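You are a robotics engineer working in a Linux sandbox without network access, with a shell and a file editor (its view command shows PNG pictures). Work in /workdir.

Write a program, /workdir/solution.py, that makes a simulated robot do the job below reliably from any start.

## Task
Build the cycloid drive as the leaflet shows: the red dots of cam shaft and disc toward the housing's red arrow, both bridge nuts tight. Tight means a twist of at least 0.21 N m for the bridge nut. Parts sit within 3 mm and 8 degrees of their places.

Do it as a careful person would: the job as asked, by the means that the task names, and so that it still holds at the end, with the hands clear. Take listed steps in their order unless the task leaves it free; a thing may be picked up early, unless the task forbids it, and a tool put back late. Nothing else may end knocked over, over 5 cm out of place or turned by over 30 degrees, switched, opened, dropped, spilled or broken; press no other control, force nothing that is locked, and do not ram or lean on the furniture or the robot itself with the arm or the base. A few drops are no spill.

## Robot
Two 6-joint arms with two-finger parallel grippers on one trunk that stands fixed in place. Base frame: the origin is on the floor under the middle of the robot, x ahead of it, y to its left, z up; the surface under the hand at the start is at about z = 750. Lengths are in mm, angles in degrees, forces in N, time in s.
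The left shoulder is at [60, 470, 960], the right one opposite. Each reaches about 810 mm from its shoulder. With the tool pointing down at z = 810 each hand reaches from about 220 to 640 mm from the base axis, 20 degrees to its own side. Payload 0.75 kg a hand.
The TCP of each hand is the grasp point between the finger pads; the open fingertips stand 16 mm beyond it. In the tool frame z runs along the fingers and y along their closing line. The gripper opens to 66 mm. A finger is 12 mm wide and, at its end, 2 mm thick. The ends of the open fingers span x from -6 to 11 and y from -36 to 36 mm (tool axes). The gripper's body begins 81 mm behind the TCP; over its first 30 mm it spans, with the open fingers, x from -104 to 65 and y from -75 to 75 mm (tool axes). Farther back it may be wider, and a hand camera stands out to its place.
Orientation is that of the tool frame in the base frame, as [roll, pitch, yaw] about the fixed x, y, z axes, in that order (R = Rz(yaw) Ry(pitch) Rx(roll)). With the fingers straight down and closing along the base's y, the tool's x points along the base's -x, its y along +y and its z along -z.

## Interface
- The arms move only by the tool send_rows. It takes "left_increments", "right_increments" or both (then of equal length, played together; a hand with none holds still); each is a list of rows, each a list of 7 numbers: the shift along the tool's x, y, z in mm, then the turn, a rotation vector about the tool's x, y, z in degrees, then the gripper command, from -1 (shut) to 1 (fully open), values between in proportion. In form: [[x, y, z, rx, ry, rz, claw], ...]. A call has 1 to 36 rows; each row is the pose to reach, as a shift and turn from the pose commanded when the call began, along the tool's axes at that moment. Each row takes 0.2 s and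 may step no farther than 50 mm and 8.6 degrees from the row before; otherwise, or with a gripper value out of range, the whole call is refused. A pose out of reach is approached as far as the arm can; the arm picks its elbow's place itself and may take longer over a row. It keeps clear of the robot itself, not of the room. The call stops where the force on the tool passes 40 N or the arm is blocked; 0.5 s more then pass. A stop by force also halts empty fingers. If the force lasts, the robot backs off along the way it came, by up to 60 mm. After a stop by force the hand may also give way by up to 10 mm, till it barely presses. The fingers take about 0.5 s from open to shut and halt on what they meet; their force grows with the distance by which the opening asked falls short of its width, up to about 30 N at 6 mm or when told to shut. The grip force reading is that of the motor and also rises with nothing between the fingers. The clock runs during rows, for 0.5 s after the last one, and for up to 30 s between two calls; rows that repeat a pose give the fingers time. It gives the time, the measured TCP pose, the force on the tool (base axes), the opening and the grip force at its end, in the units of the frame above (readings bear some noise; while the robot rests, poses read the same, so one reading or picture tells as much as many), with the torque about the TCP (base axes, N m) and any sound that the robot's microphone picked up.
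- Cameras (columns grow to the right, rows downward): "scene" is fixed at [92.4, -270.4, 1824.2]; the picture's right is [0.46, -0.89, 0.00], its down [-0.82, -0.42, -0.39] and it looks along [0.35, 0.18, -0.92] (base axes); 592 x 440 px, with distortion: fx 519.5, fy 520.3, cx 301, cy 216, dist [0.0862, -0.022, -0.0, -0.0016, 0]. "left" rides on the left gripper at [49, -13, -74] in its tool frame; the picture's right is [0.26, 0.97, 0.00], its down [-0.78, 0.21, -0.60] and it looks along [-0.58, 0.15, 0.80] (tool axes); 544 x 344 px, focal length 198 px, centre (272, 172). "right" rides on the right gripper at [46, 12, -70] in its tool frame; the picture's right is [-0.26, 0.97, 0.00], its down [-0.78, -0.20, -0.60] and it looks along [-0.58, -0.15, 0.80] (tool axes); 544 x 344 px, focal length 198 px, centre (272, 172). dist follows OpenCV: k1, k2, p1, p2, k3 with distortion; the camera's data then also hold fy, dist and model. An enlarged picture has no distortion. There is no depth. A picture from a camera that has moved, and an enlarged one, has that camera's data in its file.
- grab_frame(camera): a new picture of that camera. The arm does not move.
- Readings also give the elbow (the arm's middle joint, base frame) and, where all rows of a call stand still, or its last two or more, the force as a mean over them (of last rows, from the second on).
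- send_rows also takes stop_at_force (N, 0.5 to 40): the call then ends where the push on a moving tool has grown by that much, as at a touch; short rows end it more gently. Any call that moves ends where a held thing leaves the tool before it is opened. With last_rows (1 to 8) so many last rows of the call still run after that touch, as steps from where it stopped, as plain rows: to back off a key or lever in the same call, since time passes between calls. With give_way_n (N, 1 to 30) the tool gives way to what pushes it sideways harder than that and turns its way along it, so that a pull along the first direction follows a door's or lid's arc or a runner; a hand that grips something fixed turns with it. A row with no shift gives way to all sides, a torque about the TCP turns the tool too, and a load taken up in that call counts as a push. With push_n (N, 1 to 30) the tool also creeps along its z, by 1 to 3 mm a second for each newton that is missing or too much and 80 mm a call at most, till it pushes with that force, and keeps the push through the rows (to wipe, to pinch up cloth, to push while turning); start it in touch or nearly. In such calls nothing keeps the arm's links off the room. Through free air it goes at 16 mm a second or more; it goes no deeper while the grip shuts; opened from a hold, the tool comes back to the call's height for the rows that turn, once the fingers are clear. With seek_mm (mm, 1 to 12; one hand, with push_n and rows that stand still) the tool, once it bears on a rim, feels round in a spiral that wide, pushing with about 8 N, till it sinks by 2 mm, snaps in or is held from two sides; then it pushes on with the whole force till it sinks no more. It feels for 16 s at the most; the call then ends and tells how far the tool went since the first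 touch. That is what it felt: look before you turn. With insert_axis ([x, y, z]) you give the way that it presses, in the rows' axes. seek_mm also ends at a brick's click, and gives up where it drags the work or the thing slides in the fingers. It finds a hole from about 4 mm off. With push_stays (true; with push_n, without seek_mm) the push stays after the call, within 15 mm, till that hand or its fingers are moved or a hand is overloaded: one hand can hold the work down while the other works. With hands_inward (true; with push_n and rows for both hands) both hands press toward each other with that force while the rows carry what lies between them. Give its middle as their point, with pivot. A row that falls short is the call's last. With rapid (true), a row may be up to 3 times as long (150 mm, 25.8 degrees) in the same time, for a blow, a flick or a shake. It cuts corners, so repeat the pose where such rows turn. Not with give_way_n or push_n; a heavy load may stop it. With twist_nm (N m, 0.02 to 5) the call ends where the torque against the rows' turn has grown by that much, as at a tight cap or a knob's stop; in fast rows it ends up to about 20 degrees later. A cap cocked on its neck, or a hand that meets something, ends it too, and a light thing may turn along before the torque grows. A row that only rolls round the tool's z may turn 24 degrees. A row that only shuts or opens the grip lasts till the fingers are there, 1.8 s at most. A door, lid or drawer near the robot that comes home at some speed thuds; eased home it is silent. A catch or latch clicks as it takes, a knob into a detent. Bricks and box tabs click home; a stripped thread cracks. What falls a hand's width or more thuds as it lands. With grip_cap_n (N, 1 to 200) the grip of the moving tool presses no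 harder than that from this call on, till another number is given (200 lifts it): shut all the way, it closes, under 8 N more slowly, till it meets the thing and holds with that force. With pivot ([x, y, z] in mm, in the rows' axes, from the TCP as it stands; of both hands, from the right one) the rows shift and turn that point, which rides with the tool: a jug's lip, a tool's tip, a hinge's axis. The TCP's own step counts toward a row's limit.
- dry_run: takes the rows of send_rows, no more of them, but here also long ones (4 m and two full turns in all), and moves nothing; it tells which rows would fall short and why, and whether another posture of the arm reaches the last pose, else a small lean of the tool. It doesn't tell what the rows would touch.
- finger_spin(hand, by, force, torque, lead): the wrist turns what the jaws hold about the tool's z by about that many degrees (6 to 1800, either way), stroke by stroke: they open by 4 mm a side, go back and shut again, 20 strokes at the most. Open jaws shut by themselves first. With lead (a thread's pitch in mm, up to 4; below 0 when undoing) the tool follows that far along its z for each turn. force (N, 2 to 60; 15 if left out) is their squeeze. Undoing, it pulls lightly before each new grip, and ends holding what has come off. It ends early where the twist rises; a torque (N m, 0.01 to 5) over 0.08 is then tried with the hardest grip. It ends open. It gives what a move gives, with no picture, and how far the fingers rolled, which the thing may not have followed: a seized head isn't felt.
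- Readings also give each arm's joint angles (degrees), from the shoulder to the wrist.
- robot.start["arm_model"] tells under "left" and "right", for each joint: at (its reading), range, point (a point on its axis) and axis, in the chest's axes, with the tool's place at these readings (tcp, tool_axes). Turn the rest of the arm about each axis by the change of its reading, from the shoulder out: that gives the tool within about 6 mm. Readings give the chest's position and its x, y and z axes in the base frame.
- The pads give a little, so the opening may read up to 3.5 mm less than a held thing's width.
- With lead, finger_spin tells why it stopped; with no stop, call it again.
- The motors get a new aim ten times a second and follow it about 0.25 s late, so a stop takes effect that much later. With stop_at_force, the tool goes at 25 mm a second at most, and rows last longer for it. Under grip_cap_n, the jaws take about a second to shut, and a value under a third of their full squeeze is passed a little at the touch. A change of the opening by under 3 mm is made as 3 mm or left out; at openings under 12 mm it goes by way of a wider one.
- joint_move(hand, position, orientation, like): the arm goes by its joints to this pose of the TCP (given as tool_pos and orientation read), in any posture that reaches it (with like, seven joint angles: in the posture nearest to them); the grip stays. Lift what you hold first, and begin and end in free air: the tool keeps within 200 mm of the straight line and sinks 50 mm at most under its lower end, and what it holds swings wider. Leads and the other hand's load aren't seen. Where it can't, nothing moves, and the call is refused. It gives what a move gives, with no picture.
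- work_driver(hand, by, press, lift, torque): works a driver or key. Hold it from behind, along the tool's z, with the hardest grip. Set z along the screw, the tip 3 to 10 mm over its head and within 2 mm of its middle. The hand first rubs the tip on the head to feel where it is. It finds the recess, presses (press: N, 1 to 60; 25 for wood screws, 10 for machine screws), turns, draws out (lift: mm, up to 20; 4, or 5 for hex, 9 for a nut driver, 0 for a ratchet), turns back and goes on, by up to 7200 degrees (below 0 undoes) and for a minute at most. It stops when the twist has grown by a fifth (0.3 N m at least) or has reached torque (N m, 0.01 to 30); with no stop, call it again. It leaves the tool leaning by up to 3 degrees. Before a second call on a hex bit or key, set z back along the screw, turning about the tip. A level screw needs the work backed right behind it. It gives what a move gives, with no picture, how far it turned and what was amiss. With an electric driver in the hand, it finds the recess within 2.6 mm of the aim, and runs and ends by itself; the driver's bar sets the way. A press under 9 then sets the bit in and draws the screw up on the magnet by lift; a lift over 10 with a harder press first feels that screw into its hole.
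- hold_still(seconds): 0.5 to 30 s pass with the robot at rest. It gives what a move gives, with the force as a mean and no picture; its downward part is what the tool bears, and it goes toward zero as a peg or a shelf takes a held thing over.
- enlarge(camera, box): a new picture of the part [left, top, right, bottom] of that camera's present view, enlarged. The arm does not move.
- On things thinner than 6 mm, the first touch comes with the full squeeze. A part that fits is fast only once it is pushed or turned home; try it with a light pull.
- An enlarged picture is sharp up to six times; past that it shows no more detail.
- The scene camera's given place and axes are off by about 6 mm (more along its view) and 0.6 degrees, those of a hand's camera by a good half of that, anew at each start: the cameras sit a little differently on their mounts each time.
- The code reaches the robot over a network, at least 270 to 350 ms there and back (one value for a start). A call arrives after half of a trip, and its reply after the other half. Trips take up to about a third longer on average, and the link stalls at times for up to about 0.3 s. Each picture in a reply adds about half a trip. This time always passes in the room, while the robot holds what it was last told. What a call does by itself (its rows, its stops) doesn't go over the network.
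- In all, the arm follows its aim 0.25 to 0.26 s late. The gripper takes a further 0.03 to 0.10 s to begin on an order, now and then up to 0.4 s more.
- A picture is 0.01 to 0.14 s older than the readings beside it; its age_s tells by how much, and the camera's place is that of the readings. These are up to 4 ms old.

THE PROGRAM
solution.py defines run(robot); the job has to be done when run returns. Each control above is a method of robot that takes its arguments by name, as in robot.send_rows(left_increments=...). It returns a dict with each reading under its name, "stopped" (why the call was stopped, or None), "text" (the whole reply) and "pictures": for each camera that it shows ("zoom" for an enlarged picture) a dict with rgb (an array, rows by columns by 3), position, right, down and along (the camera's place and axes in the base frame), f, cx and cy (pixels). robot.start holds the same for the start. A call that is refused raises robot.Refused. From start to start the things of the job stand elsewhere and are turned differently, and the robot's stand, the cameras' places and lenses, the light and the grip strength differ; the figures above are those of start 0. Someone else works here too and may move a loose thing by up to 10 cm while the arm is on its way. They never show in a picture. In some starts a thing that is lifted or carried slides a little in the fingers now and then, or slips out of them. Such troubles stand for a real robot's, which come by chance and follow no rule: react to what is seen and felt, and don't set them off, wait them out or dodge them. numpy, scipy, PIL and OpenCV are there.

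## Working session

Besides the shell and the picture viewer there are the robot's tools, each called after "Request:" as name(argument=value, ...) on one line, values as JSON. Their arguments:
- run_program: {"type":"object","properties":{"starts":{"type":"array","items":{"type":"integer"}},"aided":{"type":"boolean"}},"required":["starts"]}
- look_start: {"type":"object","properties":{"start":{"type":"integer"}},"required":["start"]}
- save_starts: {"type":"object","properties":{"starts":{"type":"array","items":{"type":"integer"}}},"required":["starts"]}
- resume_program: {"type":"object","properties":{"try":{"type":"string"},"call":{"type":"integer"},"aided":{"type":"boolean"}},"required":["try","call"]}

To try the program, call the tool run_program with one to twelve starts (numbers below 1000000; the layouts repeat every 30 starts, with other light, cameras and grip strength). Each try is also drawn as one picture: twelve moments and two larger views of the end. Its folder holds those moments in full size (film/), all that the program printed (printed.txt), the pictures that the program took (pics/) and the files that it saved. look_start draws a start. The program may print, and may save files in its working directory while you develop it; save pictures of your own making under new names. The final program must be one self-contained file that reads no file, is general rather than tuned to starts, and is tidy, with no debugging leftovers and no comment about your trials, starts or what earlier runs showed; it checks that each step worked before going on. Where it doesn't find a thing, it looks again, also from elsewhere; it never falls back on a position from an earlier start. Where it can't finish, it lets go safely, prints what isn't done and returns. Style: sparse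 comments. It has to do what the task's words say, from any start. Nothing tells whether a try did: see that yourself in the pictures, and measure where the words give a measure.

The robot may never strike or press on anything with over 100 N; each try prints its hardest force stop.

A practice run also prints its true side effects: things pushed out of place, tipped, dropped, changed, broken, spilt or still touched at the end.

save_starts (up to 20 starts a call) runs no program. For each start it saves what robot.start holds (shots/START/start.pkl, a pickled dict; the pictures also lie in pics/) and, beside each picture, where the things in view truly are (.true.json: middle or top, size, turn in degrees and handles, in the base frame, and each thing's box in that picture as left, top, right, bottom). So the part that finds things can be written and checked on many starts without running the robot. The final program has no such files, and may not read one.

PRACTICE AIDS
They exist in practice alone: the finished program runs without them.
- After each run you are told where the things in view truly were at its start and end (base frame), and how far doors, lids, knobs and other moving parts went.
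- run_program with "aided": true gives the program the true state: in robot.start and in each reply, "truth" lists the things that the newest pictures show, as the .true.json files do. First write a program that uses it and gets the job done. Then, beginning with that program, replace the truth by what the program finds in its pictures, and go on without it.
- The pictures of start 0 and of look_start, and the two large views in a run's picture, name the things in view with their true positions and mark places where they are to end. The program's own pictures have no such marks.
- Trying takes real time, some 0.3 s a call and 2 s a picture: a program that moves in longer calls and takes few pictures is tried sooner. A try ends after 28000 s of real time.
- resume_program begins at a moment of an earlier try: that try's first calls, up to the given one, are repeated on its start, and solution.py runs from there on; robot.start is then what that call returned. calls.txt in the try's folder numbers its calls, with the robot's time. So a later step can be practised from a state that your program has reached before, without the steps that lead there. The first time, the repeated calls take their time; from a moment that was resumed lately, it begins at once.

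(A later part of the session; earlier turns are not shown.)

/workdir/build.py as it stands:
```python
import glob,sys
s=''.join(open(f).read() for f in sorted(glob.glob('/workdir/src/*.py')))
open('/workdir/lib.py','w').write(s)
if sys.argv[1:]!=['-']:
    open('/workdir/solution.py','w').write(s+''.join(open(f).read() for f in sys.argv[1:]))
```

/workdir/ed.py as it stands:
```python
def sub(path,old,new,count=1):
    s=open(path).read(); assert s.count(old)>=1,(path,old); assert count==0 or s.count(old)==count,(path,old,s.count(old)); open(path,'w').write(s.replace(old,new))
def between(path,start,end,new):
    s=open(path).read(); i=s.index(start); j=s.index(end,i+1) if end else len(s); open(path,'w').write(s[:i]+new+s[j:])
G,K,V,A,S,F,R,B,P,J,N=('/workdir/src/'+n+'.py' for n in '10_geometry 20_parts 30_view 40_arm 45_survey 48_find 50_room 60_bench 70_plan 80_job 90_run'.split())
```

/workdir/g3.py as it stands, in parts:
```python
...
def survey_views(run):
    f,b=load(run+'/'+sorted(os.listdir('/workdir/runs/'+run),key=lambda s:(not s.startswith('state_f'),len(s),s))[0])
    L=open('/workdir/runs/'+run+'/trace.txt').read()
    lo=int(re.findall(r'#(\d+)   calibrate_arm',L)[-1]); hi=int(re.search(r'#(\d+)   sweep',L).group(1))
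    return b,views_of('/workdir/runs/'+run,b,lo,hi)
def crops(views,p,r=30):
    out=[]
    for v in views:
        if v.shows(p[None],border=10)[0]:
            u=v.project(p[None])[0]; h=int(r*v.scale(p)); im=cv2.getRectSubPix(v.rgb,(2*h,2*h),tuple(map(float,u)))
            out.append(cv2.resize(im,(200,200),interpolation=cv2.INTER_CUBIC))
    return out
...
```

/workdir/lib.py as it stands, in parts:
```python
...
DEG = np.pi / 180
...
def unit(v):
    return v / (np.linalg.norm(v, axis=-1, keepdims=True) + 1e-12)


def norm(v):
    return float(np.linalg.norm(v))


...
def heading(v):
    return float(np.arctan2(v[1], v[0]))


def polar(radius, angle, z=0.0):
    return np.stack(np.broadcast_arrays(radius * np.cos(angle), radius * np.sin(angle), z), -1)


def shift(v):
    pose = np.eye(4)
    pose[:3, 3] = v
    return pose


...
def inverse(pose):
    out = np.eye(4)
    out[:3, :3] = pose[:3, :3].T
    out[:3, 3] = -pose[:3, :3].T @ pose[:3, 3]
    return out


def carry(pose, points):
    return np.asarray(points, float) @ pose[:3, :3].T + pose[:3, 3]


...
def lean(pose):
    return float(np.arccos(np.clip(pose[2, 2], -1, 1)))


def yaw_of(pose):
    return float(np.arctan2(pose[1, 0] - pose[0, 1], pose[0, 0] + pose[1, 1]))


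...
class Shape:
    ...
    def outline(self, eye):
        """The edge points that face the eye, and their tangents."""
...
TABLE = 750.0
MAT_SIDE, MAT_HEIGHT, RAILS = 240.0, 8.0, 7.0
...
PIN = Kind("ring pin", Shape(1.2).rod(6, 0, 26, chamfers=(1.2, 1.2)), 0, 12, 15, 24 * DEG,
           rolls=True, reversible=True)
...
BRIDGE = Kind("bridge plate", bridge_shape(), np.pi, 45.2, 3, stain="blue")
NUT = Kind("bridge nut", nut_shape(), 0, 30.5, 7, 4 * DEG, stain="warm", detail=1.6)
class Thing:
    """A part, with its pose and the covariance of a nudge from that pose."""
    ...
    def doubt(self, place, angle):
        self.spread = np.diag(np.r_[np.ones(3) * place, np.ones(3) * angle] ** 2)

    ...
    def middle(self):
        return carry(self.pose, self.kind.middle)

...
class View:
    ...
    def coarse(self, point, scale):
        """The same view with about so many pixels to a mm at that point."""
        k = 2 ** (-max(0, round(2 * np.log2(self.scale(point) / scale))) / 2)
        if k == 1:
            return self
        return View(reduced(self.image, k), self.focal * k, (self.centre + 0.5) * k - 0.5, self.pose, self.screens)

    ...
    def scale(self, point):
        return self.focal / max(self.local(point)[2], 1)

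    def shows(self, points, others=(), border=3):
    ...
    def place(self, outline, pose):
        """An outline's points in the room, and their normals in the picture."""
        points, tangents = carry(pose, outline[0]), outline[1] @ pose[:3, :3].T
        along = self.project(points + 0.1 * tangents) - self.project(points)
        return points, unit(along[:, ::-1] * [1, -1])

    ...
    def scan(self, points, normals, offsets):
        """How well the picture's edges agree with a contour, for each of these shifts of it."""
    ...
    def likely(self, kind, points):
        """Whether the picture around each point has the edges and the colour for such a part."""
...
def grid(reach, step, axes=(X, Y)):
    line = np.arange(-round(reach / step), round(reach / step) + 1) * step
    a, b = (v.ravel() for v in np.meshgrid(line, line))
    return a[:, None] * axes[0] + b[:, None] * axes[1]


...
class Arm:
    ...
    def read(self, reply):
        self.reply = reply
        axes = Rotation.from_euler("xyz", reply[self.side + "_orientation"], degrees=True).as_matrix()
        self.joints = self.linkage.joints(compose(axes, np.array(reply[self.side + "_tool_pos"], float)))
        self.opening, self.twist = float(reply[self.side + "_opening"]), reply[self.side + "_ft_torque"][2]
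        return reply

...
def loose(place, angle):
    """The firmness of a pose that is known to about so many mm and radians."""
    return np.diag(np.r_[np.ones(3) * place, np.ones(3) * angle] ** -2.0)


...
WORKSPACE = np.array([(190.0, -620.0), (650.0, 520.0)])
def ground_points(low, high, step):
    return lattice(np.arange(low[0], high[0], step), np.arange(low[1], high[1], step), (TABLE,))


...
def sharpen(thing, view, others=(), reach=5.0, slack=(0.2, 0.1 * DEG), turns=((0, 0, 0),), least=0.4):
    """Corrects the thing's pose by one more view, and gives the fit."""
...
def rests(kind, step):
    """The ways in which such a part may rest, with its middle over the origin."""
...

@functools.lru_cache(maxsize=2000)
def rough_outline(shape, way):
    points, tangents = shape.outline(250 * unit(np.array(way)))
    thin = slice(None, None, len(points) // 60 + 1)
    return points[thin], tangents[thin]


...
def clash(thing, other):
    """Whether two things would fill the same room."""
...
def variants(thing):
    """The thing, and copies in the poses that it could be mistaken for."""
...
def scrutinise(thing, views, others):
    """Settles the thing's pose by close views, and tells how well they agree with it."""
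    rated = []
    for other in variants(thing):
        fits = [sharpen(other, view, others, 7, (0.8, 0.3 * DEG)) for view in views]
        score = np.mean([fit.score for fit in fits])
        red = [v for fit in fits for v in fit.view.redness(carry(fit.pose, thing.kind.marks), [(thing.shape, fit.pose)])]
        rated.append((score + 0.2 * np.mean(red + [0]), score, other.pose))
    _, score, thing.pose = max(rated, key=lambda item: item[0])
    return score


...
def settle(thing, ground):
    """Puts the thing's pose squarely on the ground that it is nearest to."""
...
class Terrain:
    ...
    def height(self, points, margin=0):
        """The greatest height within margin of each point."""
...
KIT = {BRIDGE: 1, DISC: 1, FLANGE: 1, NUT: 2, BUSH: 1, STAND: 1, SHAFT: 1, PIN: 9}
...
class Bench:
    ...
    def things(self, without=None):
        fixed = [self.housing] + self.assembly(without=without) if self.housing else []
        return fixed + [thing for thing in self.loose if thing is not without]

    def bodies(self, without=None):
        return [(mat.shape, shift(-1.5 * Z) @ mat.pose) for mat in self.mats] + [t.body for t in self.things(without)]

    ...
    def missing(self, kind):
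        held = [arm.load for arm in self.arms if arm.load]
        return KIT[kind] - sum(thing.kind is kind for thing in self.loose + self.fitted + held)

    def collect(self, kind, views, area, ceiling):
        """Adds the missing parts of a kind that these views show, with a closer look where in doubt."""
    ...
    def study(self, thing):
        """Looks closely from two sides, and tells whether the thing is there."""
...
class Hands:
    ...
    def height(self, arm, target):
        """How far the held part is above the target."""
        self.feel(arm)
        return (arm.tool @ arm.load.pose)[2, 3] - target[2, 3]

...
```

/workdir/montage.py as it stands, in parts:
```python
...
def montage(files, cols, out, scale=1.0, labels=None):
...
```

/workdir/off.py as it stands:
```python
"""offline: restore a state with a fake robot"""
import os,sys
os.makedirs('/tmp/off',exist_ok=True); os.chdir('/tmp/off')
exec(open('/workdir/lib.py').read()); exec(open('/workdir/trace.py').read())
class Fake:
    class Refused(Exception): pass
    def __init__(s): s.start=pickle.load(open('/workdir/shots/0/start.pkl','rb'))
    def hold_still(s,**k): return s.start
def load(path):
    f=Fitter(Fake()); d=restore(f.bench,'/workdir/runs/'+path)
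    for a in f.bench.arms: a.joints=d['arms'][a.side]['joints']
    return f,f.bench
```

```bash
cd /workdir && cat > /tmp/e.py <<'EOF'
exec(open('/workdir/ed.py').read())
between(F,'def candidates(','def clash(','''def glance(kind, pose, view, step, offsets):
    """How well a view agrees with such a part in this pose, for each shift of it."""
    small = view.coarse(pose[:3, 3], 1.8 / step)
    way = tuple(np.rint(6 * unit((view.eye - pose[:3, 3]) @ pose[:3, :3])))
    return small.scan(*small.place(rough_outline(kind.shape, way), pose), offsets)


def candidates(kind, view, ground, step, count):
    """The likeliest poses of such a part on these points of the ground, by one view."""
    inner = Z * min(kind.height / 2, 14)
    points = ground[view.shows(ground + inner, border=8)]
    if len(points):
        points = points[view.coarse(points.mean(0), 1.8 / step).likely(kind, points + inner)]
    tiles = (points[:, :2] // max(64, kind.span)) @ [1, 100]
    poses, found = rests(kind, step), []
    for tile in np.unique(tiles):
        places = points[tiles == tile]
        centre = places.mean(0)
        scores = np.array([glance(kind, pose, view, step, places - centre) for pose in shift(centre) @ poses])
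        best = scores.max(0)
        while best.max() > 0.22:
            k = best.argmax()
            found.append((best[k], shift(places[k]) @ poses[scores[:, k].argmax()]))
            best[np.linalg.norm(places - places[k], axis=1) < min(kind.span / 2, 20)] = 0
    return [pose for _, pose in sorted(found, key=lambda item: -item[0])[:count]]


''')
between(F,'def search_parts(','def variants(','''def agreement(scores):
    """The views' mean score without the worst; one view alone counts for little."""
    return np.mean((sorted(scores)[::-1] + [0.28, 0.28])[:max(2, len(scores) - 1)])


def search_parts(kind, count, views, ground, known, others, area, ceiling):
    """Parts of a kind that several views agree on, best first."""
    step = float(np.clip(kind.span / 28, 1.8, 3.5))
    points = ground_points(*area, step)
    points[:, 2] = ground.height(points)
    points = points[points[:, 2] < ceiling] + Z * RAILS * (kind is BRIDGE)
    guesses = [Thing(kind, pose, 2.5, 8 * DEG) for view in views
               for pose in candidates(kind, view, points, step, 40 if kind.rolls else 6)]
    guesses = [thing for thing in guesses if not any(clash(thing, other) for other in known)]
    corners = np.array([thing.corners[::len(kind.corners) // 11] for thing in guesses])
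    showing = {thing: [] for thing in guesses}
    for view in views if guesses else ():
        for thing, seen in zip(guesses, view.shows(corners.reshape(-1, 3), others).reshape(len(guesses), -1)):
            if seen.mean() > 0.6:
                showing[thing].append((glance(kind, thing.pose, view, step, grid(1.4 * step, step / 2)).max(), view))
    tried, found = [], []
    for thing in sorted(guesses, key=lambda guess: -agreement([score for score, _ in showing[guess]])):
        if sum(norm(thing.middle - middle) < 7 for middle in tried) > 1 or len(tried) > 10 + 3 * count:
            continue
        if any(clash(thing, other) for other in found if other.score > 0.6):
            continue
        tried.append(thing.middle)
        best = sorted(showing[thing], key=lambda item: -item[0])[:4]
        thing.score = agreement([sharpen(thing, view, others, 4, (1.0, 0.3 * DEG)).score for _, view in best])
        found.append(thing)
    return sorted(found, key=lambda thing: -thing.score)


''')
between(B,'    def collect(','    def study(','''    def collect(self, kind, views, area, ceiling):
        """Adds the missing parts of a kind that these views show, with a closer look where in doubt."""
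        ground, refuted = self.ground(), []
        for thing in search_parts(kind, self.missing(kind), views, ground, self.things(), self.bodies(), area, ceiling):
            if not self.missing(kind) or thing.score < 0.36 or len(refuted) > 4:
                return
            if any(clash(thing, other) for other in self.things()):
                continue
            plain = thing.score > 0.62 and ground.height(thing.middle) <= TABLE + MAT_HEIGHT + 1
            if plain or self.study(thing) and not any(clash(thing, other) for other in self.things()):
                settle(thing, ground)
                self.loose.append(thing)
            else:
                refuted.append(thing)

''')
EOF
python3 /tmp/e.py && python3 build.py - && cat > g6.py <<'EOF'
exec(open('/workdir/g3.py').read().split("if __name__")[0])
import json
def truth_of(s):
    T=json.load(open(glob.glob(f'/workdir/shots/{s}/pics/*scene*.true.json')[0])); return T if isinstance(T,list) else T['things']
for s in map(int,sys.argv[1:]):
    b,views=survey_views(f'024_start{s}'); ground=b.ground(); T=truth_of(s); b.loose=[]; t0=time.time()
    for kind in KIT:
        ps=[(np.array(t['centre']),t['tilt']) for t in T if kind.name.split()[-1] in t['name'] and ('nut' in t['name'])==(kind is NUT)]
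        F_=search_parts(kind,b.missing(kind),views,ground,b.things(),b.bodies(),WORKSPACE,759); out=[]
        for t in F_:
            if any(clash(t,o) for o in b.things()): continue
            d=min(((norm((t.middle-p)[:2]),tl) for p,tl in ps),default=(0,0))
            true=d[0]<14
            if t.score>0.3: out.append(f"{'T' if true else 'f'}{t.score:.2f}{'L' if lean(t.pose)>1 else ''}")
            if true and b.missing(kind): settle(t,ground); b.loose.append(t)
            if not b.missing(kind): break
        print(s,kind.name,'missing',b.missing(kind),' '.join(out),round(time.time()-t0),flush=True)
EOF
(python3 g6.py 0 1 2 3 > /tmp/a.txt 2>&1 &  python3 g6.py 5 10 11 4 > /tmp/b.txt 2>&1; wait); cat /tmp/a.txt /tmp/b.txt
```

```text
Traceback (most recent call last):
  File "/workdir/g6.py", line 9, in <module>
    F_=search_parts(kind,b.missing(kind),views,ground,b.things(),b.bodies(),WORKSPACE,759); out=[]
  File "<string>", line 1128, in search_parts
ValueError: slice step cannot be zero
Traceback (most recent call last):
  File "/workdir/g6.py", line 9, in <module>
    F_=search_parts(kind,b.missing(kind),views,ground,b.things(),b.bodies(),WORKSPACE,759); out=[]
  File "<string>", line 1128, in search_parts
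ValueError: slice step cannot be zero
```

```bash
cd /workdir && sed -i 's|thing.corners\[::len(kind.corners) // 11\]|thing.corners[::len(kind.corners) // 10 + 1]|' src/48_find.py && python3 build.py - && (python3 g6.py 0 1 2 3 > /tmp/a.txt 2>&1 &  python3 g6.py 5 10 11 4 > /tmp/b.txt 2>&1; wait); cat /tmp/a.txt /tmp/b.txt
```

```text
0 bridge plate missing 0 T0.92 1
0 lobed disc missing 0 T0.90 2
0 output flange missing 0 T0.81 4
0 bridge nut missing 1 T0.82 f0.80 f0.52 f0.52 f0.51 f0.51 f0.46 f0.44 f0.38 f0.34 f0.32 f0.32 8
0 bush missing 0 T0.85 14
0 stand missing 0 T0.77 21
0 cam shaft missing 0 T0.69 34
0 ring pin missing 0 T0.67 T0.66 T0.64 T0.62 T0.62 T0.62L T0.60L T0.58 f0.57L T0.56 48
1 bridge plate missing 0 T0.96 1
1 lobed disc missing 0 T0.66 2
1 output flange missing 0 T0.84 5
1 bridge nut missing 1 f0.85 T0.84 f0.68 f0.35 f0.35 f0.35 f0.35 f0.34 f0.33 f0.33 f0.33 f0.32 f0.31 10
1 bush missing 0 T0.92 18
1 stand missing 0 T0.77 25
1 cam shaft missing 0 T0.60L 40
1 ring pin missing 0 T0.77 T0.74 T0.73 T0.72 T0.72 T0.72 T0.69 T0.64L f0.60L T0.58 57
2 bridge plate missing 0 T0.94 1
2 lobed disc missing 0 T0.87 2
2 output flange missing 0 T0.77 5
2 bridge nut missing 1 T0.86 f0.84 f0.67 f0.53 f0.53 f0.42 f0.38 f0.37 f0.37 f0.36 f0.35 f0.35 f0.35 f0.33 f0.33 f0.32 f0.31 11
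2 bush missing 0 T0.86 18
2 stand missing 0 T0.79 24
2 cam shaft missing 0 T0.59L 41
2 ring pin missing 0 T0.77 T0.74 T0.74 T0.72 T0.72 T0.72 T0.71 T0.65 T0.57L 57
3 bridge plate missing 1 f0.92 f0.33 1
3 lobed disc missing 1 f0.77 2
3 output flange missing 1 f0.31 5
3 bridge nut missing 1 f0.88 T0.87 f0.62 f0.52 f0.50 f0.49 f0.48 f0.48 f0.45 f0.42 f0.41 f0.41 f0.37 f0.34 f0.32 f0.32 11
3 bush missing 0 T0.83 18
3 stand missing 0 T0.81 27
3 cam shaft missing 0 T0.69 42
3 ring pin missing 1 T0.74 T0.72 T0.72 T0.70 T0.67 T0.66 T0.58 T0.58L f0.53L f0.51L f0.51L f0.51L f0.50L f0.49L f0.47L f0.46L f0.44L f0.44 f0.42L f0.42L f0.41 f0.41L f0.40L f0.39L f0.39L f0.39L f0.36L f0.36 f0.34L f0.32L f0.32L 56
5 bridge plate missing 0 T0.87 1
5 lobed disc missing 0 T0.83 2
5 output flange missing 0 T0.78 5
5 bridge nut missing 0 T0.87 T0.80 10
5 bush missing 0 T0.91 17
5 stand missing 0 T0.85 23
5 cam shaft missing 0 T0.66 36
5 ring pin missing 0 T0.76 T0.73 T0.73 T0.71 T0.71 T0.67 T0.62L T0.58 f0.53L f0.52L f0.51L T0.51 50
10 bridge plate missing 0 T0.90 1
10 lobed disc missing 0 T0.80 2
10 output flange missing 0 T0.75 5
10 bridge nut missing 1 f0.88 T0.86 f0.77 f0.36 f0.35 f0.34 f0.32 f0.31 f0.30 12
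10 bush missing 0 T0.96 17
10 stand missing 0 T0.73 24
10 cam shaft missing 0 T0.68 37
10 ring pin missing 0 T0.77 T0.74 T0.74 T0.74 T0.71 T0.66 T0.61 T0.58L T0.58L 53
11 bridge plate missing 0 T0.84 1
11 lobed disc missing 0 T0.51 3
11 output flange missing 0 T0.81 5
11 bridge nut missing 1 T0.87 f0.80 f0.69 f0.41 f0.41 f0.39 f0.38 f0.38 f0.37 f0.35 f0.34 f0.34 f0.32 f0.32 f0.30 10
11 bush missing 0 T0.87 18
11 stand missing 0 T0.77 25
11 cam shaft missing 0 T0.64 41
11 ring pin missing 1 T0.76 T0.75 T0.74 T0.73 T0.73 T0.73 T0.72 T0.68 f0.49L f0.49L f0.48L f0.48 f0.48L f0.48L f0.48 f0.47L f0.46 f0.46 f0.45L f0.43 f0.43 f0.43 f0.42 f0.40 f0.40 f0.40 f0.40L f0.39 f0.37 f0.37 f0.36 f0.35 f0.35 f0.34 f0.33 f0.33 f0.32 f0.31 58
4 bridge plate missing 0 T0.95 1
4 lobed disc missing 0 T0.84 2
4 output flange missing 0 T0.81 4
4 bridge nut missing 1 f0.87 T0.85 f0.57 f0.57 f0.55 f0.55 f0.52 f0.45 f0.45 f0.45 f0.41 f0.35 f0.32 f0.31 9
4 bush missing 0 T0.86 16
4 stand missing 0 T0.76 26
4 cam shaft missing 0 T0.61 41
4 ring pin missing 0 T0.73 T0.72 T0.71 T0.70 T0.70 T0.66 T0.66 T0.65 T0.58 56
```

```bash
cd /workdir && grep -m12 collect runs/024_start3/trace.txt; grep -m12 collect runs/024_start11/trace.txt; python3 - <<'EOF'
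import json,glob
for s in (3,11):
    T=json.load(open(glob.glob(f'/workdir/shots/{s}/pics/*scene*.true.json')[0])); T=T if isinstance(T,list) else T['things']
    print([(t['name'],[round(x) for x in t['centre']],round(t['tilt'])) for t in T])
EOF
```

```text
   264 #155   collect bridge plate [(541, -335, 770, 0, 0.87)]
   264 #155   collect lobed disc [(405, -201, 766, 9, 0.85)]
   264 #155   collect output flange [(427, -436, 779, 0, 0.77)]
   264 #155   collect bridge nut [(522, 359, 766, 0, 0.87), (537, 285, 766, 0, 0.87)]
   264 #155   collect bush [(572, 374, 758, 23, 0.83)]
   264 #155   collect stand [(392, 168, 761, 0, 0.79)]
   302 #160   collect cam shaft [(334, 126, 786, 0, 0.62)]
   366 #182   collect ring pin [(526, 209, 771, 0, 0.76), (481, 237, 771, 0, 0.76), (460, 323, 771, 0, 0.73), (379, 225, 771, 0, 0.69), (337, 209, 771, 0, 0.69), (398, 357, 771, 0, 0.64), (480, 354, 771, 0, 0.61), (367, 383, 756, 90, 0.59)]
   971 #505   collect ring pin []
  1172 #627   collect raised Stopped('stopped in row 12 (right hand): the force on the tool passed its limit at 40 N (the readings are from after the stop); the commanded pose is now the measured one')
  1399 #757   collect ring pin []
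  1577 #871   collect ring pin [(309, 344, 756, 90, 0.68)]
   270 #149   collect bridge plate [(432, -417, 770, 0, 0.95)]
   270 #149   collect lobed disc [(334, -297, 768, 0, 0.86)]
   270 #149   collect output flange [(314, -451, 779, 0, 0.81)]
   270 #149   collect bridge nut [(427, 306, 766, 0, 0.83), (375, 226, 766, 0, 0.81)]
   270 #149   collect bush [(463, 124, 768, 0, 0.86)]
   270 #149   collect stand [(297, 114, 761, 0, 0.7)]
   270 #149   collect cam shaft [(247, 84, 786, 0, 0.63)]
   338 #162   collect ring pin [(320, 140, 771, 0, 0.73), (329, 184, 771, 0, 0.73), (367, 152, 771, 0, 0.73), (268, 220, 771, 0, 0.69), (318, 322, 763, 0, 0.69), (248, 144, 771, 0, 0.68), (414, 144, 771, 0, 0.66), (323, 283, 771, 0, 0.65)]
   962 #483   collect ring pin []
  1127 #580   collect ring pin [(212, 235, 756, 90, 0.68)]
[('drive housing', [467, -8, 786], 0), ('ring pin', [485, 230, 771], 0), ('ring pin', [315, 337, 756], 90), ('ring pin', [373, 378, 756], 90), ('ring pin', [383, 221, 771], 0), ('ring pin', [404, 352, 771], 0), ('ring pin', [466, 316, 771], 0), ('ring pin', [486, 347, 771], 0), ('ring pin', [340, 204, 771], 0), ('ring pin', [530, 202, 771], 0), ('cam shaft', [335, 125, 786], 0), ('bronze bush', [576, 366, 764], 21), ('lobed disc', [402, -207, 766], 8), ('output flange', [421, -442, 779], 0), ('bridge plate', [536, -341, 770], 0), ('bridge nut', [542, 277, 765], 0)]
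[('drive housing', [339, -74, 786], 0), ('ring pin', [329, 185, 771], 0), ('ring pin', [367, 153, 771], 0), ('ring pin', [324, 283, 771], 0), ('ring pin', [212, 236, 756], 90), ('ring pin', [320, 140, 771], 0), ('ring pin', [414, 144, 771], 0), ('ring pin', [268, 221, 771], 0), ('ring pin', [319, 323, 763], 0), ('ring pin', [247, 145, 771], 0), ('cam shaft', [247, 88, 786], 0), ('bronze bush', [461, 124, 768], 0), ('lobed disc', [333, -297, 768], 0), ('output flange', [314, -454, 779], 0), ('bridge plate', [431, -419, 770], 0), ('bridge nut', [428, 306, 765], 0)]
```

```bash
cd /workdir && cat > /tmp/c.py <<'EOF'
exec(open('/workdir/g3.py').read().split("if __name__")[0])
ims=[];labs=[]
for run,ps in (('024_start11',[(212,235,756)]),('024_start3',[(309,344,756),(367,383,756)])):
    b,views=survey_views(run); print(len(views))
    for p in ps:
        c=crops(views,np.array(p,float))[:5]; ims+=c; labs+=[f'{run[4:]} {p}']*len(c)
for run in ('024_start1','024_start0','024_start5'):
    b,views=survey_views(run); ground=b.ground(); b.loose=[t for t in b.loose if t.kind is not PIN or lean(t.pose)<1]
    F_=search_parts(PIN,3,views,ground,b.things(),b.bodies(),WORKSPACE,759)
    print([(t.middle.round(),round(t.score,2),round(lean(t.pose)/DEG)) for t in F_[:6]])
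    for t in F_[:4]:
        c=crops(views,t.middle)[:2]; ims+=c; labs+=[f'{run[4:]} {t.score:.2f}']*len(c)
montage(ims,8,'/workdir/v/m.png',0.8,labs)
EOF
python3 /tmp/c.py
```

```text
53
56
[(array([341., 373., 756.]), np.float64(0.64), 90), (array([ 302., -307.,  758.]), np.float64(0.6), 88), (array([293., 344., 763.]), np.float64(0.53), 91), (array([293., 287., 763.]), np.float64(0.53), 90), (array([567.,  92., 752.]), np.float64(0.52), 91), (array([293., 333., 761.]), np.float64(0.51), 89)]
[(array([321.,  97., 755.]), np.float64(0.62), 91), (array([488., 286., 756.]), np.float64(0.6), 91), (array([ 349., -367.,  760.]), np.float64(0.57), 88), (array([ 349., -367.,  761.]), np.float64(0.56), 88), (array([ 353., -327.,  761.]), np.float64(0.55), 88), (array([ 347., -392.,  760.]), np.float64(0.54), 85)]
[(array([314., 263., 757.]), np.float64(0.62), 89), (array([341., 350., 763.]), np.float64(0.56), 91), (array([341., 360., 760.]), np.float64(0.54), 98), (array([342., 360., 760.]), np.float64(0.54), 98), (array([341., 398., 763.]), np.float64(0.48), 98), (array([340., 397., 760.]), np.float64(0.47), 100)]
```

View /workdir/v/m.png

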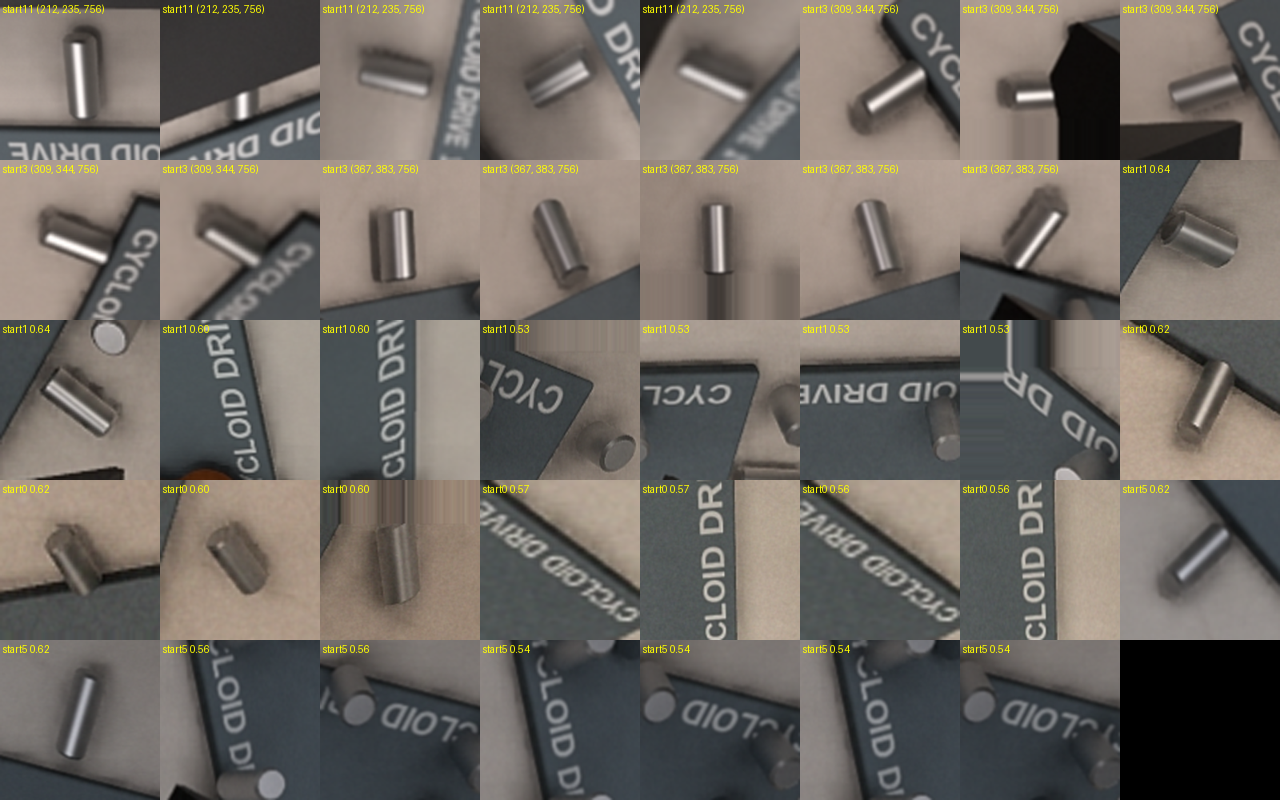

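```bash
cd /workdir && grep -m2 sweep runs/024_start11/trace.txt; cat > /tmp/c.py <<'EOF'
exec(open('/workdir/g3.py').read().split("if __name__")[0])
def grain(thing,view):
    k=thing.kind; r,low,high,at=max(k.shape.rods,key=lambda r:r[2]-r[1]); eye=carry(inverse(thing.pose),view.eye)
    z=np.linspace(low+2,high-2,12); P=np.concatenate([polar(r,heading(eye)+a*DEG,z) for a in(-40,-20,0,20,40)])
    small=view.coarse(thing.middle,2.0)
    return small.scan(*small.place((P,np.tile(Z,(len(P),1))),thing.pose),np.zeros((1,3)))[0]
for run,ps in (('024_start11',[(212,235,756)]),('024_start3',[(309,344,756),(367,383,756)]),('024_start1',[(341,373,756)]),('024_start0',[(321,97,756),(488,286,756)]),('024_start5',[(314,263,756)])):
    b,views=survey_views(run); ground=b.ground(); b.loose=[t for t in b.loose if t.kind is not PIN or lean(t.pose)<1]
    step=1.8; points=ground_points(*WORKSPACE,step); points[:,2]=ground.height(points); points=points[points[:,2]<759]
    for p in ps:
        p=np.array(p,float); print(run,p)
        for i,v in enumerate(views):
            if v.shows(p[None],border=10)[0]:
                C=candidates(PIN,v,points,step,1000); r=[(k,round(lean(c)/DEG),round(heading(c[:3,2])/DEG),round(norm(carry(c,PIN.middle)-p)),round(float(glance(PIN,c,v,step,np.zeros((1,3)))[0]),2)) for k,c in enumerate(C) if norm(carry(c,PIN.middle)-p)<12]
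                print('   view',i,round(v.scale(p),1),len(C),r,v.coarse(p,1).likely(PIN,p[None]+Z*7))
    F_=search_parts(PIN,3,views,ground,b.things(),b.bodies(),WORKSPACE,759)
    for t in F_[:12]:
        print('  ',t.middle.round(),round(t.score,2),round(lean(t.pose)/DEG),np.round([grain(t,v) for v in views if v.shows(t.corners[::9],b.bodies()).mean()>0.6],2))
EOF
python3 /tmp/c.py
```

```text
   270 #149   sweep 53 views
   911 #468   sweep 65 views
024_start11 [212. 235. 756.]
   view 5 2.1 53 [(14, 90, 0, 2, 0.4)] [ True]
   view 8 1.5 97 [] [ True]
   view 15 1.0 77 [(13, 90, 0, 4, 0.41)] [ True]
   view 17 1.5 78 [(21, 90, 0, 0, 0.39)] [ True]
   view 30 0.8 129 [(23, 90, 158, 6, 0.42)] [ True]
   view 32 0.6 220 [(12, 90, 112, 7, 0.48), (106, 90, 112, 11, 0.3)] [ True]
   view 38 0.7 345 [(146, 90, 112, 9, 0.31)] [ True]
   [235. 287. 762.] 0.49 93 [ 0.04  0.23  0.41  0.23 -0.01]
   [ 253. -318.  765.] 0.49 84 [0.   0.12 0.02]
   [ 252. -349.  764.] 0.48 86 [-0.03 -0.09 -0.1 ]
   [ 253. -315.  767.] 0.48 89 [ 0.01  0.1  -0.09]
   [ 252. -353.  770.] 0.48 5 [ 0.03 -0.01 -0.09]
   [236. 231. 762.] 0.47 83 [-0.05  0.03  0.45  0.16  0.63  0.7  -0.01]
   [ 253. -327.  771.] 0.46 5 [0.   0.12 0.09]
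   [ 250. -323.  772.] 0.46 6 [0.01 0.14 0.14]
   [236. 232. 763.] 0.45 82 [-0.02  0.07  0.47  0.16  0.68  0.64 -0.01]
   [ 252. -365.  774.] 0.43 3 [ 0.04 -0.27 -0.14]
   [ 456. -455.  766.] 0.42 82 [0.38 0.54 0.34]
   [ 461. -375.  770.] 0.38 7 [ 0.38  0.34  0.2  -0.22]
024_start3 [309. 344. 756.]
   view 3 1.4 63 [(14, 90, 23, 4, 0.42), (16, 90, 68, 11, 0.39)] [ True]
   view 5 1.6 45 [(5, 90, 68, 10, 0.34)] [ True]
   view 8 1.5 77 [(17, 90, 0, 3, 0.46), (37, 90, 0, 12, 0.31)] [ True]
   view 17 1.1 132 [(2, 90, 0, 2, 0.52)] [ True]
   view 23 0.8 147 [(10, 90, 23, 8, 0.43)] [ True]
   view 31 0.6 114 [] [False]
   view 36 1.3 29 [(12, 0, 0, 7, 0.12)] [ True]
   view 37 1.8 39 [(32, 90, 68, 9, 0.27)] [ True]
   view 50 1.4 38 [(24, 90, 23, 9, 0.27), (31, 90, 0, 8, 0.23)] [False]
   view 52 1.5 17 [] [ True]
   view 53 1.2 168 [] [ True]
024_start3 [367. 383. 756.]
   view 5 1.6 45 [(2, 90, 90, 4, 0.38)] [ True]
   view 8 1.5 77 [(8, 90, 90, 1, 0.61), (16, 90, 90, 2, 0.43)] [ True]
   view 9 1.8 38 [(3, 90, 90, 2, 0.42), (28, 90, 112, 6, 0.27)] [ True]
   view 13 1.6 69 [(1, 90, 90, 2, 0.58), (3, 90, 90, 1, 0.57)] [ True]
   view 17 1.2 132 [(18, 90, 90, 7, 0.37), (43, 90, 90, 3, 0.29)] [ True]
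   view 23 0.8 147 [(22, 90, 45, 1, 0.31), (27, 0, 0, 9, 0.37)] [ True]
   view 36 1.2 29 [(2, 90, 90, 10, 0.31), (21, 90, 68, 11, 0.28)] [ True]
   view 50 1.4 38 [] [False]
   view 52 1.3 17 [] [ True]
   view 53 1.2 168 [(114, 90, 90, 9, 0.23), (121, 90, 90, 10, 0.23)] [False]
   [365. 382. 756.] 0.58 91 [ 0.87  0.82  0.91  0.8  -0.14 -0.09 -0.31 -0.05]
   [333. 273. 758.] 0.53 100 []
   [365. 383. 755.] 0.52 90 [ 0.84  0.82  0.98  0.94  0.84 -0.1  -0.08 -0.27 -0.03]
   [333. 308. 765.] 0.51 95 [-0.09 -0.08 -0.04 -0.04  0.13  0.41  0.65 -0.1   0.25 -0.06  0.  ]
   [ 464. -331.  761.] 0.49 92 [0.36 0.32 0.29 0.13]
   [ 457. -521.  756.] 0.47 91 [-0.65 -0.01 -0.03]
   [ 455. -365.  762.] 0.44 93 [0.12 0.4  0.2 ]
   [ 462. -546.  763.] 0.44 11 [-0.12 -0.11  0.  ]
   [520. 107. 753.] 0.42 85 [0.21 0.23 0.34 0.45 0.95 0.84]
   [ 461. -546.  761.] 0.41 6 [-0.09  0.18  0.01]
   [ 479. -229.  762.] 0.41 93 [ 0.04  0.31  0.26 -0.1 ]
   [ 468. -530.  759.] 0.4 79 [0.1  0.16 0.4 ]
024_start1 [341. 373. 756.]
   view 5 1.6 59 [(9, 90, 90, 2, 0.45)] [ True]
   view 7 1.2 50 [(19, 90, 90, 3, 0.33)] [ True]
   view 10 1.7 39 [(2, 90, 90, 2, 0.63)] [ True]
   view 15 1.3 83 [(11, 90, 90, 1, 0.44)] [ True]
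   view 19 1.9 57 [(8, 0, 0, 9, 0.46)] [ True]
   view 22 0.8 79 [(24, 90, 90, 8, 0.3), (45, 90, 68, 10, 0.26)] [ True]
   [341. 373. 756.] 0.64 90 [0.73 0.65 0.74 0.77 0.91 0.59]
   [ 302. -307.  758.] 0.6 88 [-0.07  0.07  0.22 -0.02  0.31  0.08]
   [293. 344. 763.] 0.53 91 [-0.12 -0.13  0.05 -0.02  0.13  0.13  0.39]
   [293. 287. 763.] 0.53 90 [-0.05 -0.08  0.31 -0.13  0.1   0.63]
   [567.  92. 752.] 0.52 91 [-0.02 -0.06  0.13  0.34  0.19  0.35  0.07  0.66]
   [293. 333. 761.] 0.51 89 [ 0.18  0.16  0.    0.09 -0.04  0.07  0.53]
   [292. 276. 761.] 0.5 95 [ 0.01 -0.07  0.44 -0.25  0.04  0.77]
   [293. 340. 762.] 0.49 93 [-0.21  0.02  0.07 -0.05  0.28  0.13  0.51]
   [192. 330. 757.] 0.49 95 [-0.02 -0.07 -0.06]
   [470.  30. 753.] 0.48 94 [ 0.33 -0.01  0.17  0.2 ]
   [470.  30. 753.] 0.48 93 [0.35 0.02 0.16 0.2 ]
   [292. 259. 767.] 0.42 88 [-0.01 -0.06 -0.08  0.34 -0.08  0.16]
024_start0 [321.  97. 756.]
   view 0 1.4 43 [(13, 90, 23, 3, 0.25)] [ True]
   view 3 1.0 43 [(4, 90, 0, 6, 0.42), (23, 90, 0, 1, 0.3)] [ True]
   view 10 1.9 34 [(7, 90, 0, 3, 0.38), (9, 90, 0, 3, 0.37)] [ True]
   view 15 1.4 75 [(6, 90, 0, 2, 0.43), (22, 90, 0, 1, 0.31)] [ True]
   view 17 1.2 68 [(6, 90, 0, 3, 0.48), (7, 90, 0, 2, 0.49)] [ True]
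   view 20 1.3 71 [(3, 90, 0, 2, 0.51), (7, 90, 0, 4, 0.44)] [ True]
   view 28 1.0 68 [(0, 90, 0, 4, 0.49), (3, 90, 0, 6, 0.42), (59, 90, 0, 8, 0.2)] [ True]
024_start0 [488. 286. 756.]
   view 6 1.2 73 [(5, 90, 45, 2, 0.51)] [ True]
   view 8 1.9 9 [(3, 90, 45, 4, 0.41)] [ True]
   view 9 1.6 40 [(2, 90, 45, 3, 0.59)] [ True]
   view 13 1.4 28 [(0, 90, 45, 3, 0.46), (11, 90, 23, 11, 0.25)] [ True]
   view 17 1.4 68 [(9, 90, 45, 2, 0.46)] [ True]
   [321.  97. 755.] 0.62 91 [0.82 0.41 0.67 0.44 0.59 0.74 0.71]
   [488. 286. 756.] 0.6 91 [0.31 0.4  0.68 0.7 ]
   [ 349. -367.  760.] 0.57 88 [ 0.37 -0.14  0.09 -0.01 -0.18]
   [ 349. -367.  761.] 0.56 88 [ 0.36 -0.13  0.09  0.02 -0.19]
   [ 353. -327.  761.] 0.55 88 [ 0.15 -0.09  0.17 -0.1  -0.06]
   [ 347. -392.  760.] 0.54 85 [ 0.55 -0.15 -0.07 -0.3 ]
   [488. 287. 755.] 0.53 88 [0.3  0.56 0.38 0.67 0.66]
   [ 347. -392.  760.] 0.53 86 [ 0.55 -0.21 -0.05 -0.26]
   [ 609. -142.  750.] 0.52 93 [ 0.68  0.02  0.29  0.46  0.08 -0.07]
   [ 609. -141.  751.] 0.52 90 [ 0.7   0.06  0.42  0.03 -0.12]
   [ 351. -333.  762.] 0.5 90 [ 0.28  0.06  0.08  0.19 -0.07 -0.07]
   [339. 245. 759.] 0.5 96 [ 0.01  0.24 -0.01  0.08]
024_start5 [314. 263. 756.]
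   view 2 1.3 54 [(2, 90, 0, 1, 0.47), (17, 0, 0, 11, 0.3)] [ True]
   view 7 1.7 105 [(29, 0, 0, 8, 0.41)] [ True]
   view 10 1.3 57 [(5, 90, 0, 1, 0.51), (15, 90, 0, 10, 0.35)] [ True]
   view 12 1.4 94 [(8, 0, 0, 11, 0.09), (17, 90, 0, 1, 0.36)] [ True]
   view 16 1.2 72 [(7, 90, 158, 3, 0.48)] [ True]
   view 19 1.6 59 [(6, 90, 23, 7, 0.36)] [ True]
   view 20 1.3 108 [(7, 90, 0, 1, 0.47), (71, 90, 23, 9, 0.3), (88, 90, 0, 12, 0.31)] [ True]
   [314. 263. 757.] 0.62 89 [0.9  0.9  0.84 0.92 0.83 0.84 0.65]
   [341. 350. 763.] 0.56 91 [-0.16 -0.09 -0.11 -0.12 -0.11 -0.21]
   [341. 360. 760.] 0.54 98 [ 0.09 -0.06  0.06 -0.05  0.02]
   [342. 360. 760.] 0.54 98 [ 0.1  -0.05  0.06 -0.05  0.03]
   [341. 398. 763.] 0.48 98 [-0.12 -0.21 -0.08  0.02 -0.15]
   [340. 397. 760.] 0.47 100 [ 0.05 -0.15  0.02  0.05  0.06 -0.01]
   [537. 429. 761.] 0.47 6 [-0.3]
   [614.  10. 750.] 0.47 95 [0.25 0.12 0.36 0.29 0.67 0.26]
   [614.  10. 750.] 0.47 95 [0.25 0.12 0.36 0.29 0.67 0.26]
   [ 330. -622.  764.] 0.46 87 [ 0.13  0.3   0.3  -0.11  0.03]
   [ 287. -622.  754.] 0.44 93 [0.14 0.24 0.07 0.11]
   [ 290. -600.  759.] 0.43 77 [-0.    0.06 -0.09 -0.  ]
```

```bash
cd /workdir && cat > /tmp/e.py <<'EOF'
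exec(open('/workdir/ed.py').read())
between(F,'@functools.lru_cache(maxsize=2000)','def candidates(','''def streaks(eye):
    """Lines along the side of a pin that faces the eye, where its gloss draws stripes."""
    points = np.concatenate([polar(PIN.radius, heading(eye) + side * DEG, np.linspace(3, PIN.height - 3, 7))
                             for side in (-36, -12, 12, 36)])
    return points, np.tile(Z, (len(points), 1))


@functools.lru_cache(maxsize=2000)
def rough_outline(kind, way):
    eye = 250 * unit(np.array(way))
    points, tangents = kind.shape.outline(eye)
    thin = slice(None, None, len(points) // 60 + 1)
    lines = [(points[thin], tangents[thin])] + [streaks(eye)] * (kind is PIN)
    return tuple(np.concatenate(column) for column in zip(*lines))


def glance(kind, pose, view, step, offsets):
    """How well a view agrees with such a part in this pose, for each shift of it."""
    small = view.coarse(pose[:3, 3], 1.8 / step)
    way = tuple(np.rint(6 * unit((view.eye - pose[:3, 3]) @ pose[:3, :3])))
    return small.scan(*small.place(rough_outline(kind, way), pose), offsets)


def rating(kind, fit):
    """The fit's score; for a pin, its stripes count as well."""
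    if kind is not PIN:
        return fit.score
    small = fit.view.coarse(fit.pose[:3, 3], 2.0)
    gloss = small.scan(*small.place(streaks(carry(inverse(fit.pose), small.eye)), fit.pose), np.zeros((1, 3)))[0]
    return fit.score + 0.4 * (min(gloss, 0.55) - 0.4)


''')
sub(F,"agreement([sharpen(thing, view, others, 4, (1.0, 0.3 * DEG)).score for _, view in best])","agreement([rating(kind, sharpen(thing, view, others, 4, (1.0, 0.3 * DEG))) for _, view in best])")
sub(F,"score = np.mean([fit.score for fit in fits])","score = np.mean([rating(thing.kind, fit) for fit in fits])")
EOF
python3 /tmp/e.py && python3 build.py - && sed -i 's/    for kind in KIT:/    b.loose=[t for t in keepL if t.kind is not PIN]\n    for kind in (PIN,):/; s/T=truth_of(s); b.loose=\[\];/T=truth_of(s); keepL=b.loose;/' g6.py && (python3 g6.py 0 1 2 3 6 7 > /tmp/a.txt 2>&1 &  python3 g6.py 5 10 11 4 8 9 > /tmp/b.txt 2>&1; wait); cat /tmp/a.txt /tmp/b.txt
```

```text
0 ring pin missing 0 T0.71L T0.62L T0.53 T0.51 T0.46 T0.45 T0.43 T0.40 f0.40L f0.40L f0.39L f0.38L f0.38L f0.37L T0.36 14
1 ring pin missing 0 T0.70L T0.69 T0.62 T0.54 f0.53L f0.52L T0.51 f0.50L T0.50 T0.50 T0.48 f0.48L f0.47L f0.47L f0.46L T0.45 16
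2 ring pin missing 5 T0.63 T0.59 f0.52L f0.52L f0.51L T0.50L f0.49L T0.49 f0.48L f0.47L f0.46L f0.46L f0.46L f0.46L f0.40L f0.35L f0.34 f0.34L f0.34 f0.32L f0.32L f0.32L f0.31L f0.31L f0.31L f0.30L 16
3 ring pin missing 7 T0.59L T0.49 f0.48L f0.48L f0.48L f0.47L f0.46L f0.45L f0.45L f0.45L f0.45L f0.44L f0.43L f0.42L f0.42L f0.41L f0.41L f0.40L f0.39L f0.38L f0.36L f0.35L f0.34L f0.33L f0.33L f0.33L f0.33 f0.32L f0.32L f0.32L f0.31 f0.31L f0.31L 18
6 ring pin missing 0 T0.68 T0.66 T0.57 T0.55 T0.53 T0.53 f0.52L T0.52 f0.51L f0.51L f0.49L f0.49L T0.48 f0.47L f0.42L f0.41L f0.41L f0.41L T0.39L 14
7 ring pin missing 0 T0.56 T0.56 T0.53 T0.51 T0.50 T0.49 T0.48 T0.47 f0.40L f0.39 T0.39 13
5 ring pin missing 0 T0.65L T0.65 T0.59 T0.54 T0.53 T0.52 T0.49 f0.49L f0.49L f0.45 f0.45 T0.44 T0.44 16
10 ring pin missing 0 T0.71 T0.64L T0.63L T0.60 T0.52 f0.51L f0.51L T0.51 T0.48 f0.48L f0.47L T0.46 f0.44L f0.44L f0.43L f0.41L f0.41L f0.40L f0.39L f0.38L f0.38L T0.36 17
11 ring pin missing 9 f0.48L f0.47L f0.47L f0.46L f0.45L f0.44L f0.44L f0.43L f0.43L f0.40 f0.40L f0.39 f0.39L f0.38 f0.37L f0.36 f0.36 f0.36 f0.36 f0.36L f0.34 f0.34L f0.34 f0.33L f0.31 f0.30 f0.30 18
4 ring pin missing 0 T0.69 T0.68 T0.67 T0.62 T0.51 T0.50 f0.49L T0.49 T0.48 T0.47 17
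8 ring pin missing 0 T0.68 T0.63 T0.57 T0.53 T0.51 T0.50 T0.48 f0.47 T0.47 T0.47 17
9 ring pin missing 0 T0.57 T0.54 T0.52 T0.52 T0.50 T0.50 T0.50 T0.48 f0.48L f0.47L T0.45 14
```

```bash
cd /workdir && cat > /tmp/e.py <<'EOF'
exec(open('/workdir/ed.py').read())
sub(F,'def rough_outline(kind, way):','def rough_outline(kind, way, glossy):')
sub(F,'[streaks(eye)] * (kind is PIN)','[streaks(eye)] * glossy')
sub(F,'rough_outline(kind, way), pose)','rough_outline(kind, way, kind is PIN and lies(pose)), pose)')
sub(F,'''for a pin, its stripes count as well."""
    if kind is not PIN:''','''for a lying pin, its stripes count as well."""
    if kind is not PIN or not lies(fit.pose):''')
sub(G,'def yaw_of(pose):','''def lies(pose):
    return bool(abs(pose[2, 2]) < 0.7)


def yaw_of(pose):''')
EOF
python3 /tmp/e.py && python3 build.py - && (python3 g6.py 0 1 2 3 6 7 > /tmp/a.txt 2>&1 &  python3 g6.py 5 10 11 4 8 9 > /tmp/b.txt 2>&1; wait); cat /tmp/a.txt /tmp/b.txt; grep -n "0\.7" src/*.py | grep "2, 2\|up\[2\|axis\[2"
```

```text
0 ring pin missing 0 T0.71L T0.67 T0.66 T0.64 T0.62 T0.62L T0.62 T0.58 T0.56 14
1 ring pin missing 0 T0.77 T0.74 T0.73 T0.72 T0.72 T0.72 T0.70L T0.69 T0.58 17
2 ring pin missing 0 T0.77 T0.74 T0.74 T0.72 T0.72 T0.72 T0.71 T0.65 f0.52L f0.52L f0.51L T0.50L 18
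3 ring pin missing 1 T0.74 T0.72 T0.72 T0.70 T0.67 T0.66 T0.59L T0.58 f0.48L f0.48L f0.48L f0.47L f0.45L f0.45L f0.45L f0.44L f0.44 f0.42L f0.41 f0.41L f0.40L f0.39L f0.38L f0.38L f0.36L f0.36 f0.35L f0.34L f0.32L f0.32L f0.31L f0.31L 18
6 ring pin missing 0 T0.78 T0.72 T0.71 T0.70 T0.69 T0.68 T0.68 T0.62 T0.62 15
7 ring pin missing 0 T0.69 T0.68 T0.66 T0.66 T0.63 T0.61 T0.54 T0.52 T0.47 16
5 ring pin missing 0 T0.75 T0.73 T0.73 T0.71 T0.71 T0.67 T0.65L T0.58 T0.51 16
10 ring pin missing 0 T0.77 T0.74 T0.74 T0.74 T0.71 T0.66 T0.63L T0.63L T0.61 17
11 ring pin missing 1 T0.76 T0.75 T0.74 T0.73 T0.73 T0.72 T0.72 T0.68 f0.48L f0.48 f0.47 f0.47 f0.46 f0.46 f0.46L f0.43 f0.43L f0.43L f0.42 f0.40L f0.39L f0.38 f0.38L f0.38L f0.37 f0.37L f0.37L f0.35 f0.35 f0.33 f0.33 f0.32 f0.31L 19
4 ring pin missing 0 T0.73 T0.72 T0.71 T0.70 T0.70 T0.66 T0.66 T0.65 T0.58 17
8 ring pin missing 0 T0.75 T0.75 T0.74 T0.74 T0.73 T0.72 T0.67 T0.65 T0.65 17
9 ring pin missing 0 T0.76 T0.74 T0.73 T0.69 T0.69 T0.68 T0.66 T0.61 T0.58 15
src/10_geometry.py:87:    return bool(abs(pose[2, 2]) < 0.7)
src/48_find.py:245:    upright = abs(axis[2]) > 0.7
src/70_plan.py:77:            if kind.rolls and (abs(up[2]) < 0.7 or not seats):
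src/70_plan.py:110:            if self.kind.reversible and abs(pose[2, 2]) < 0.7:
src/80_job.py:305:        if kind is not PIN or cost == np.inf or abs(thing.pose[2, 2]) < 0.7:
```

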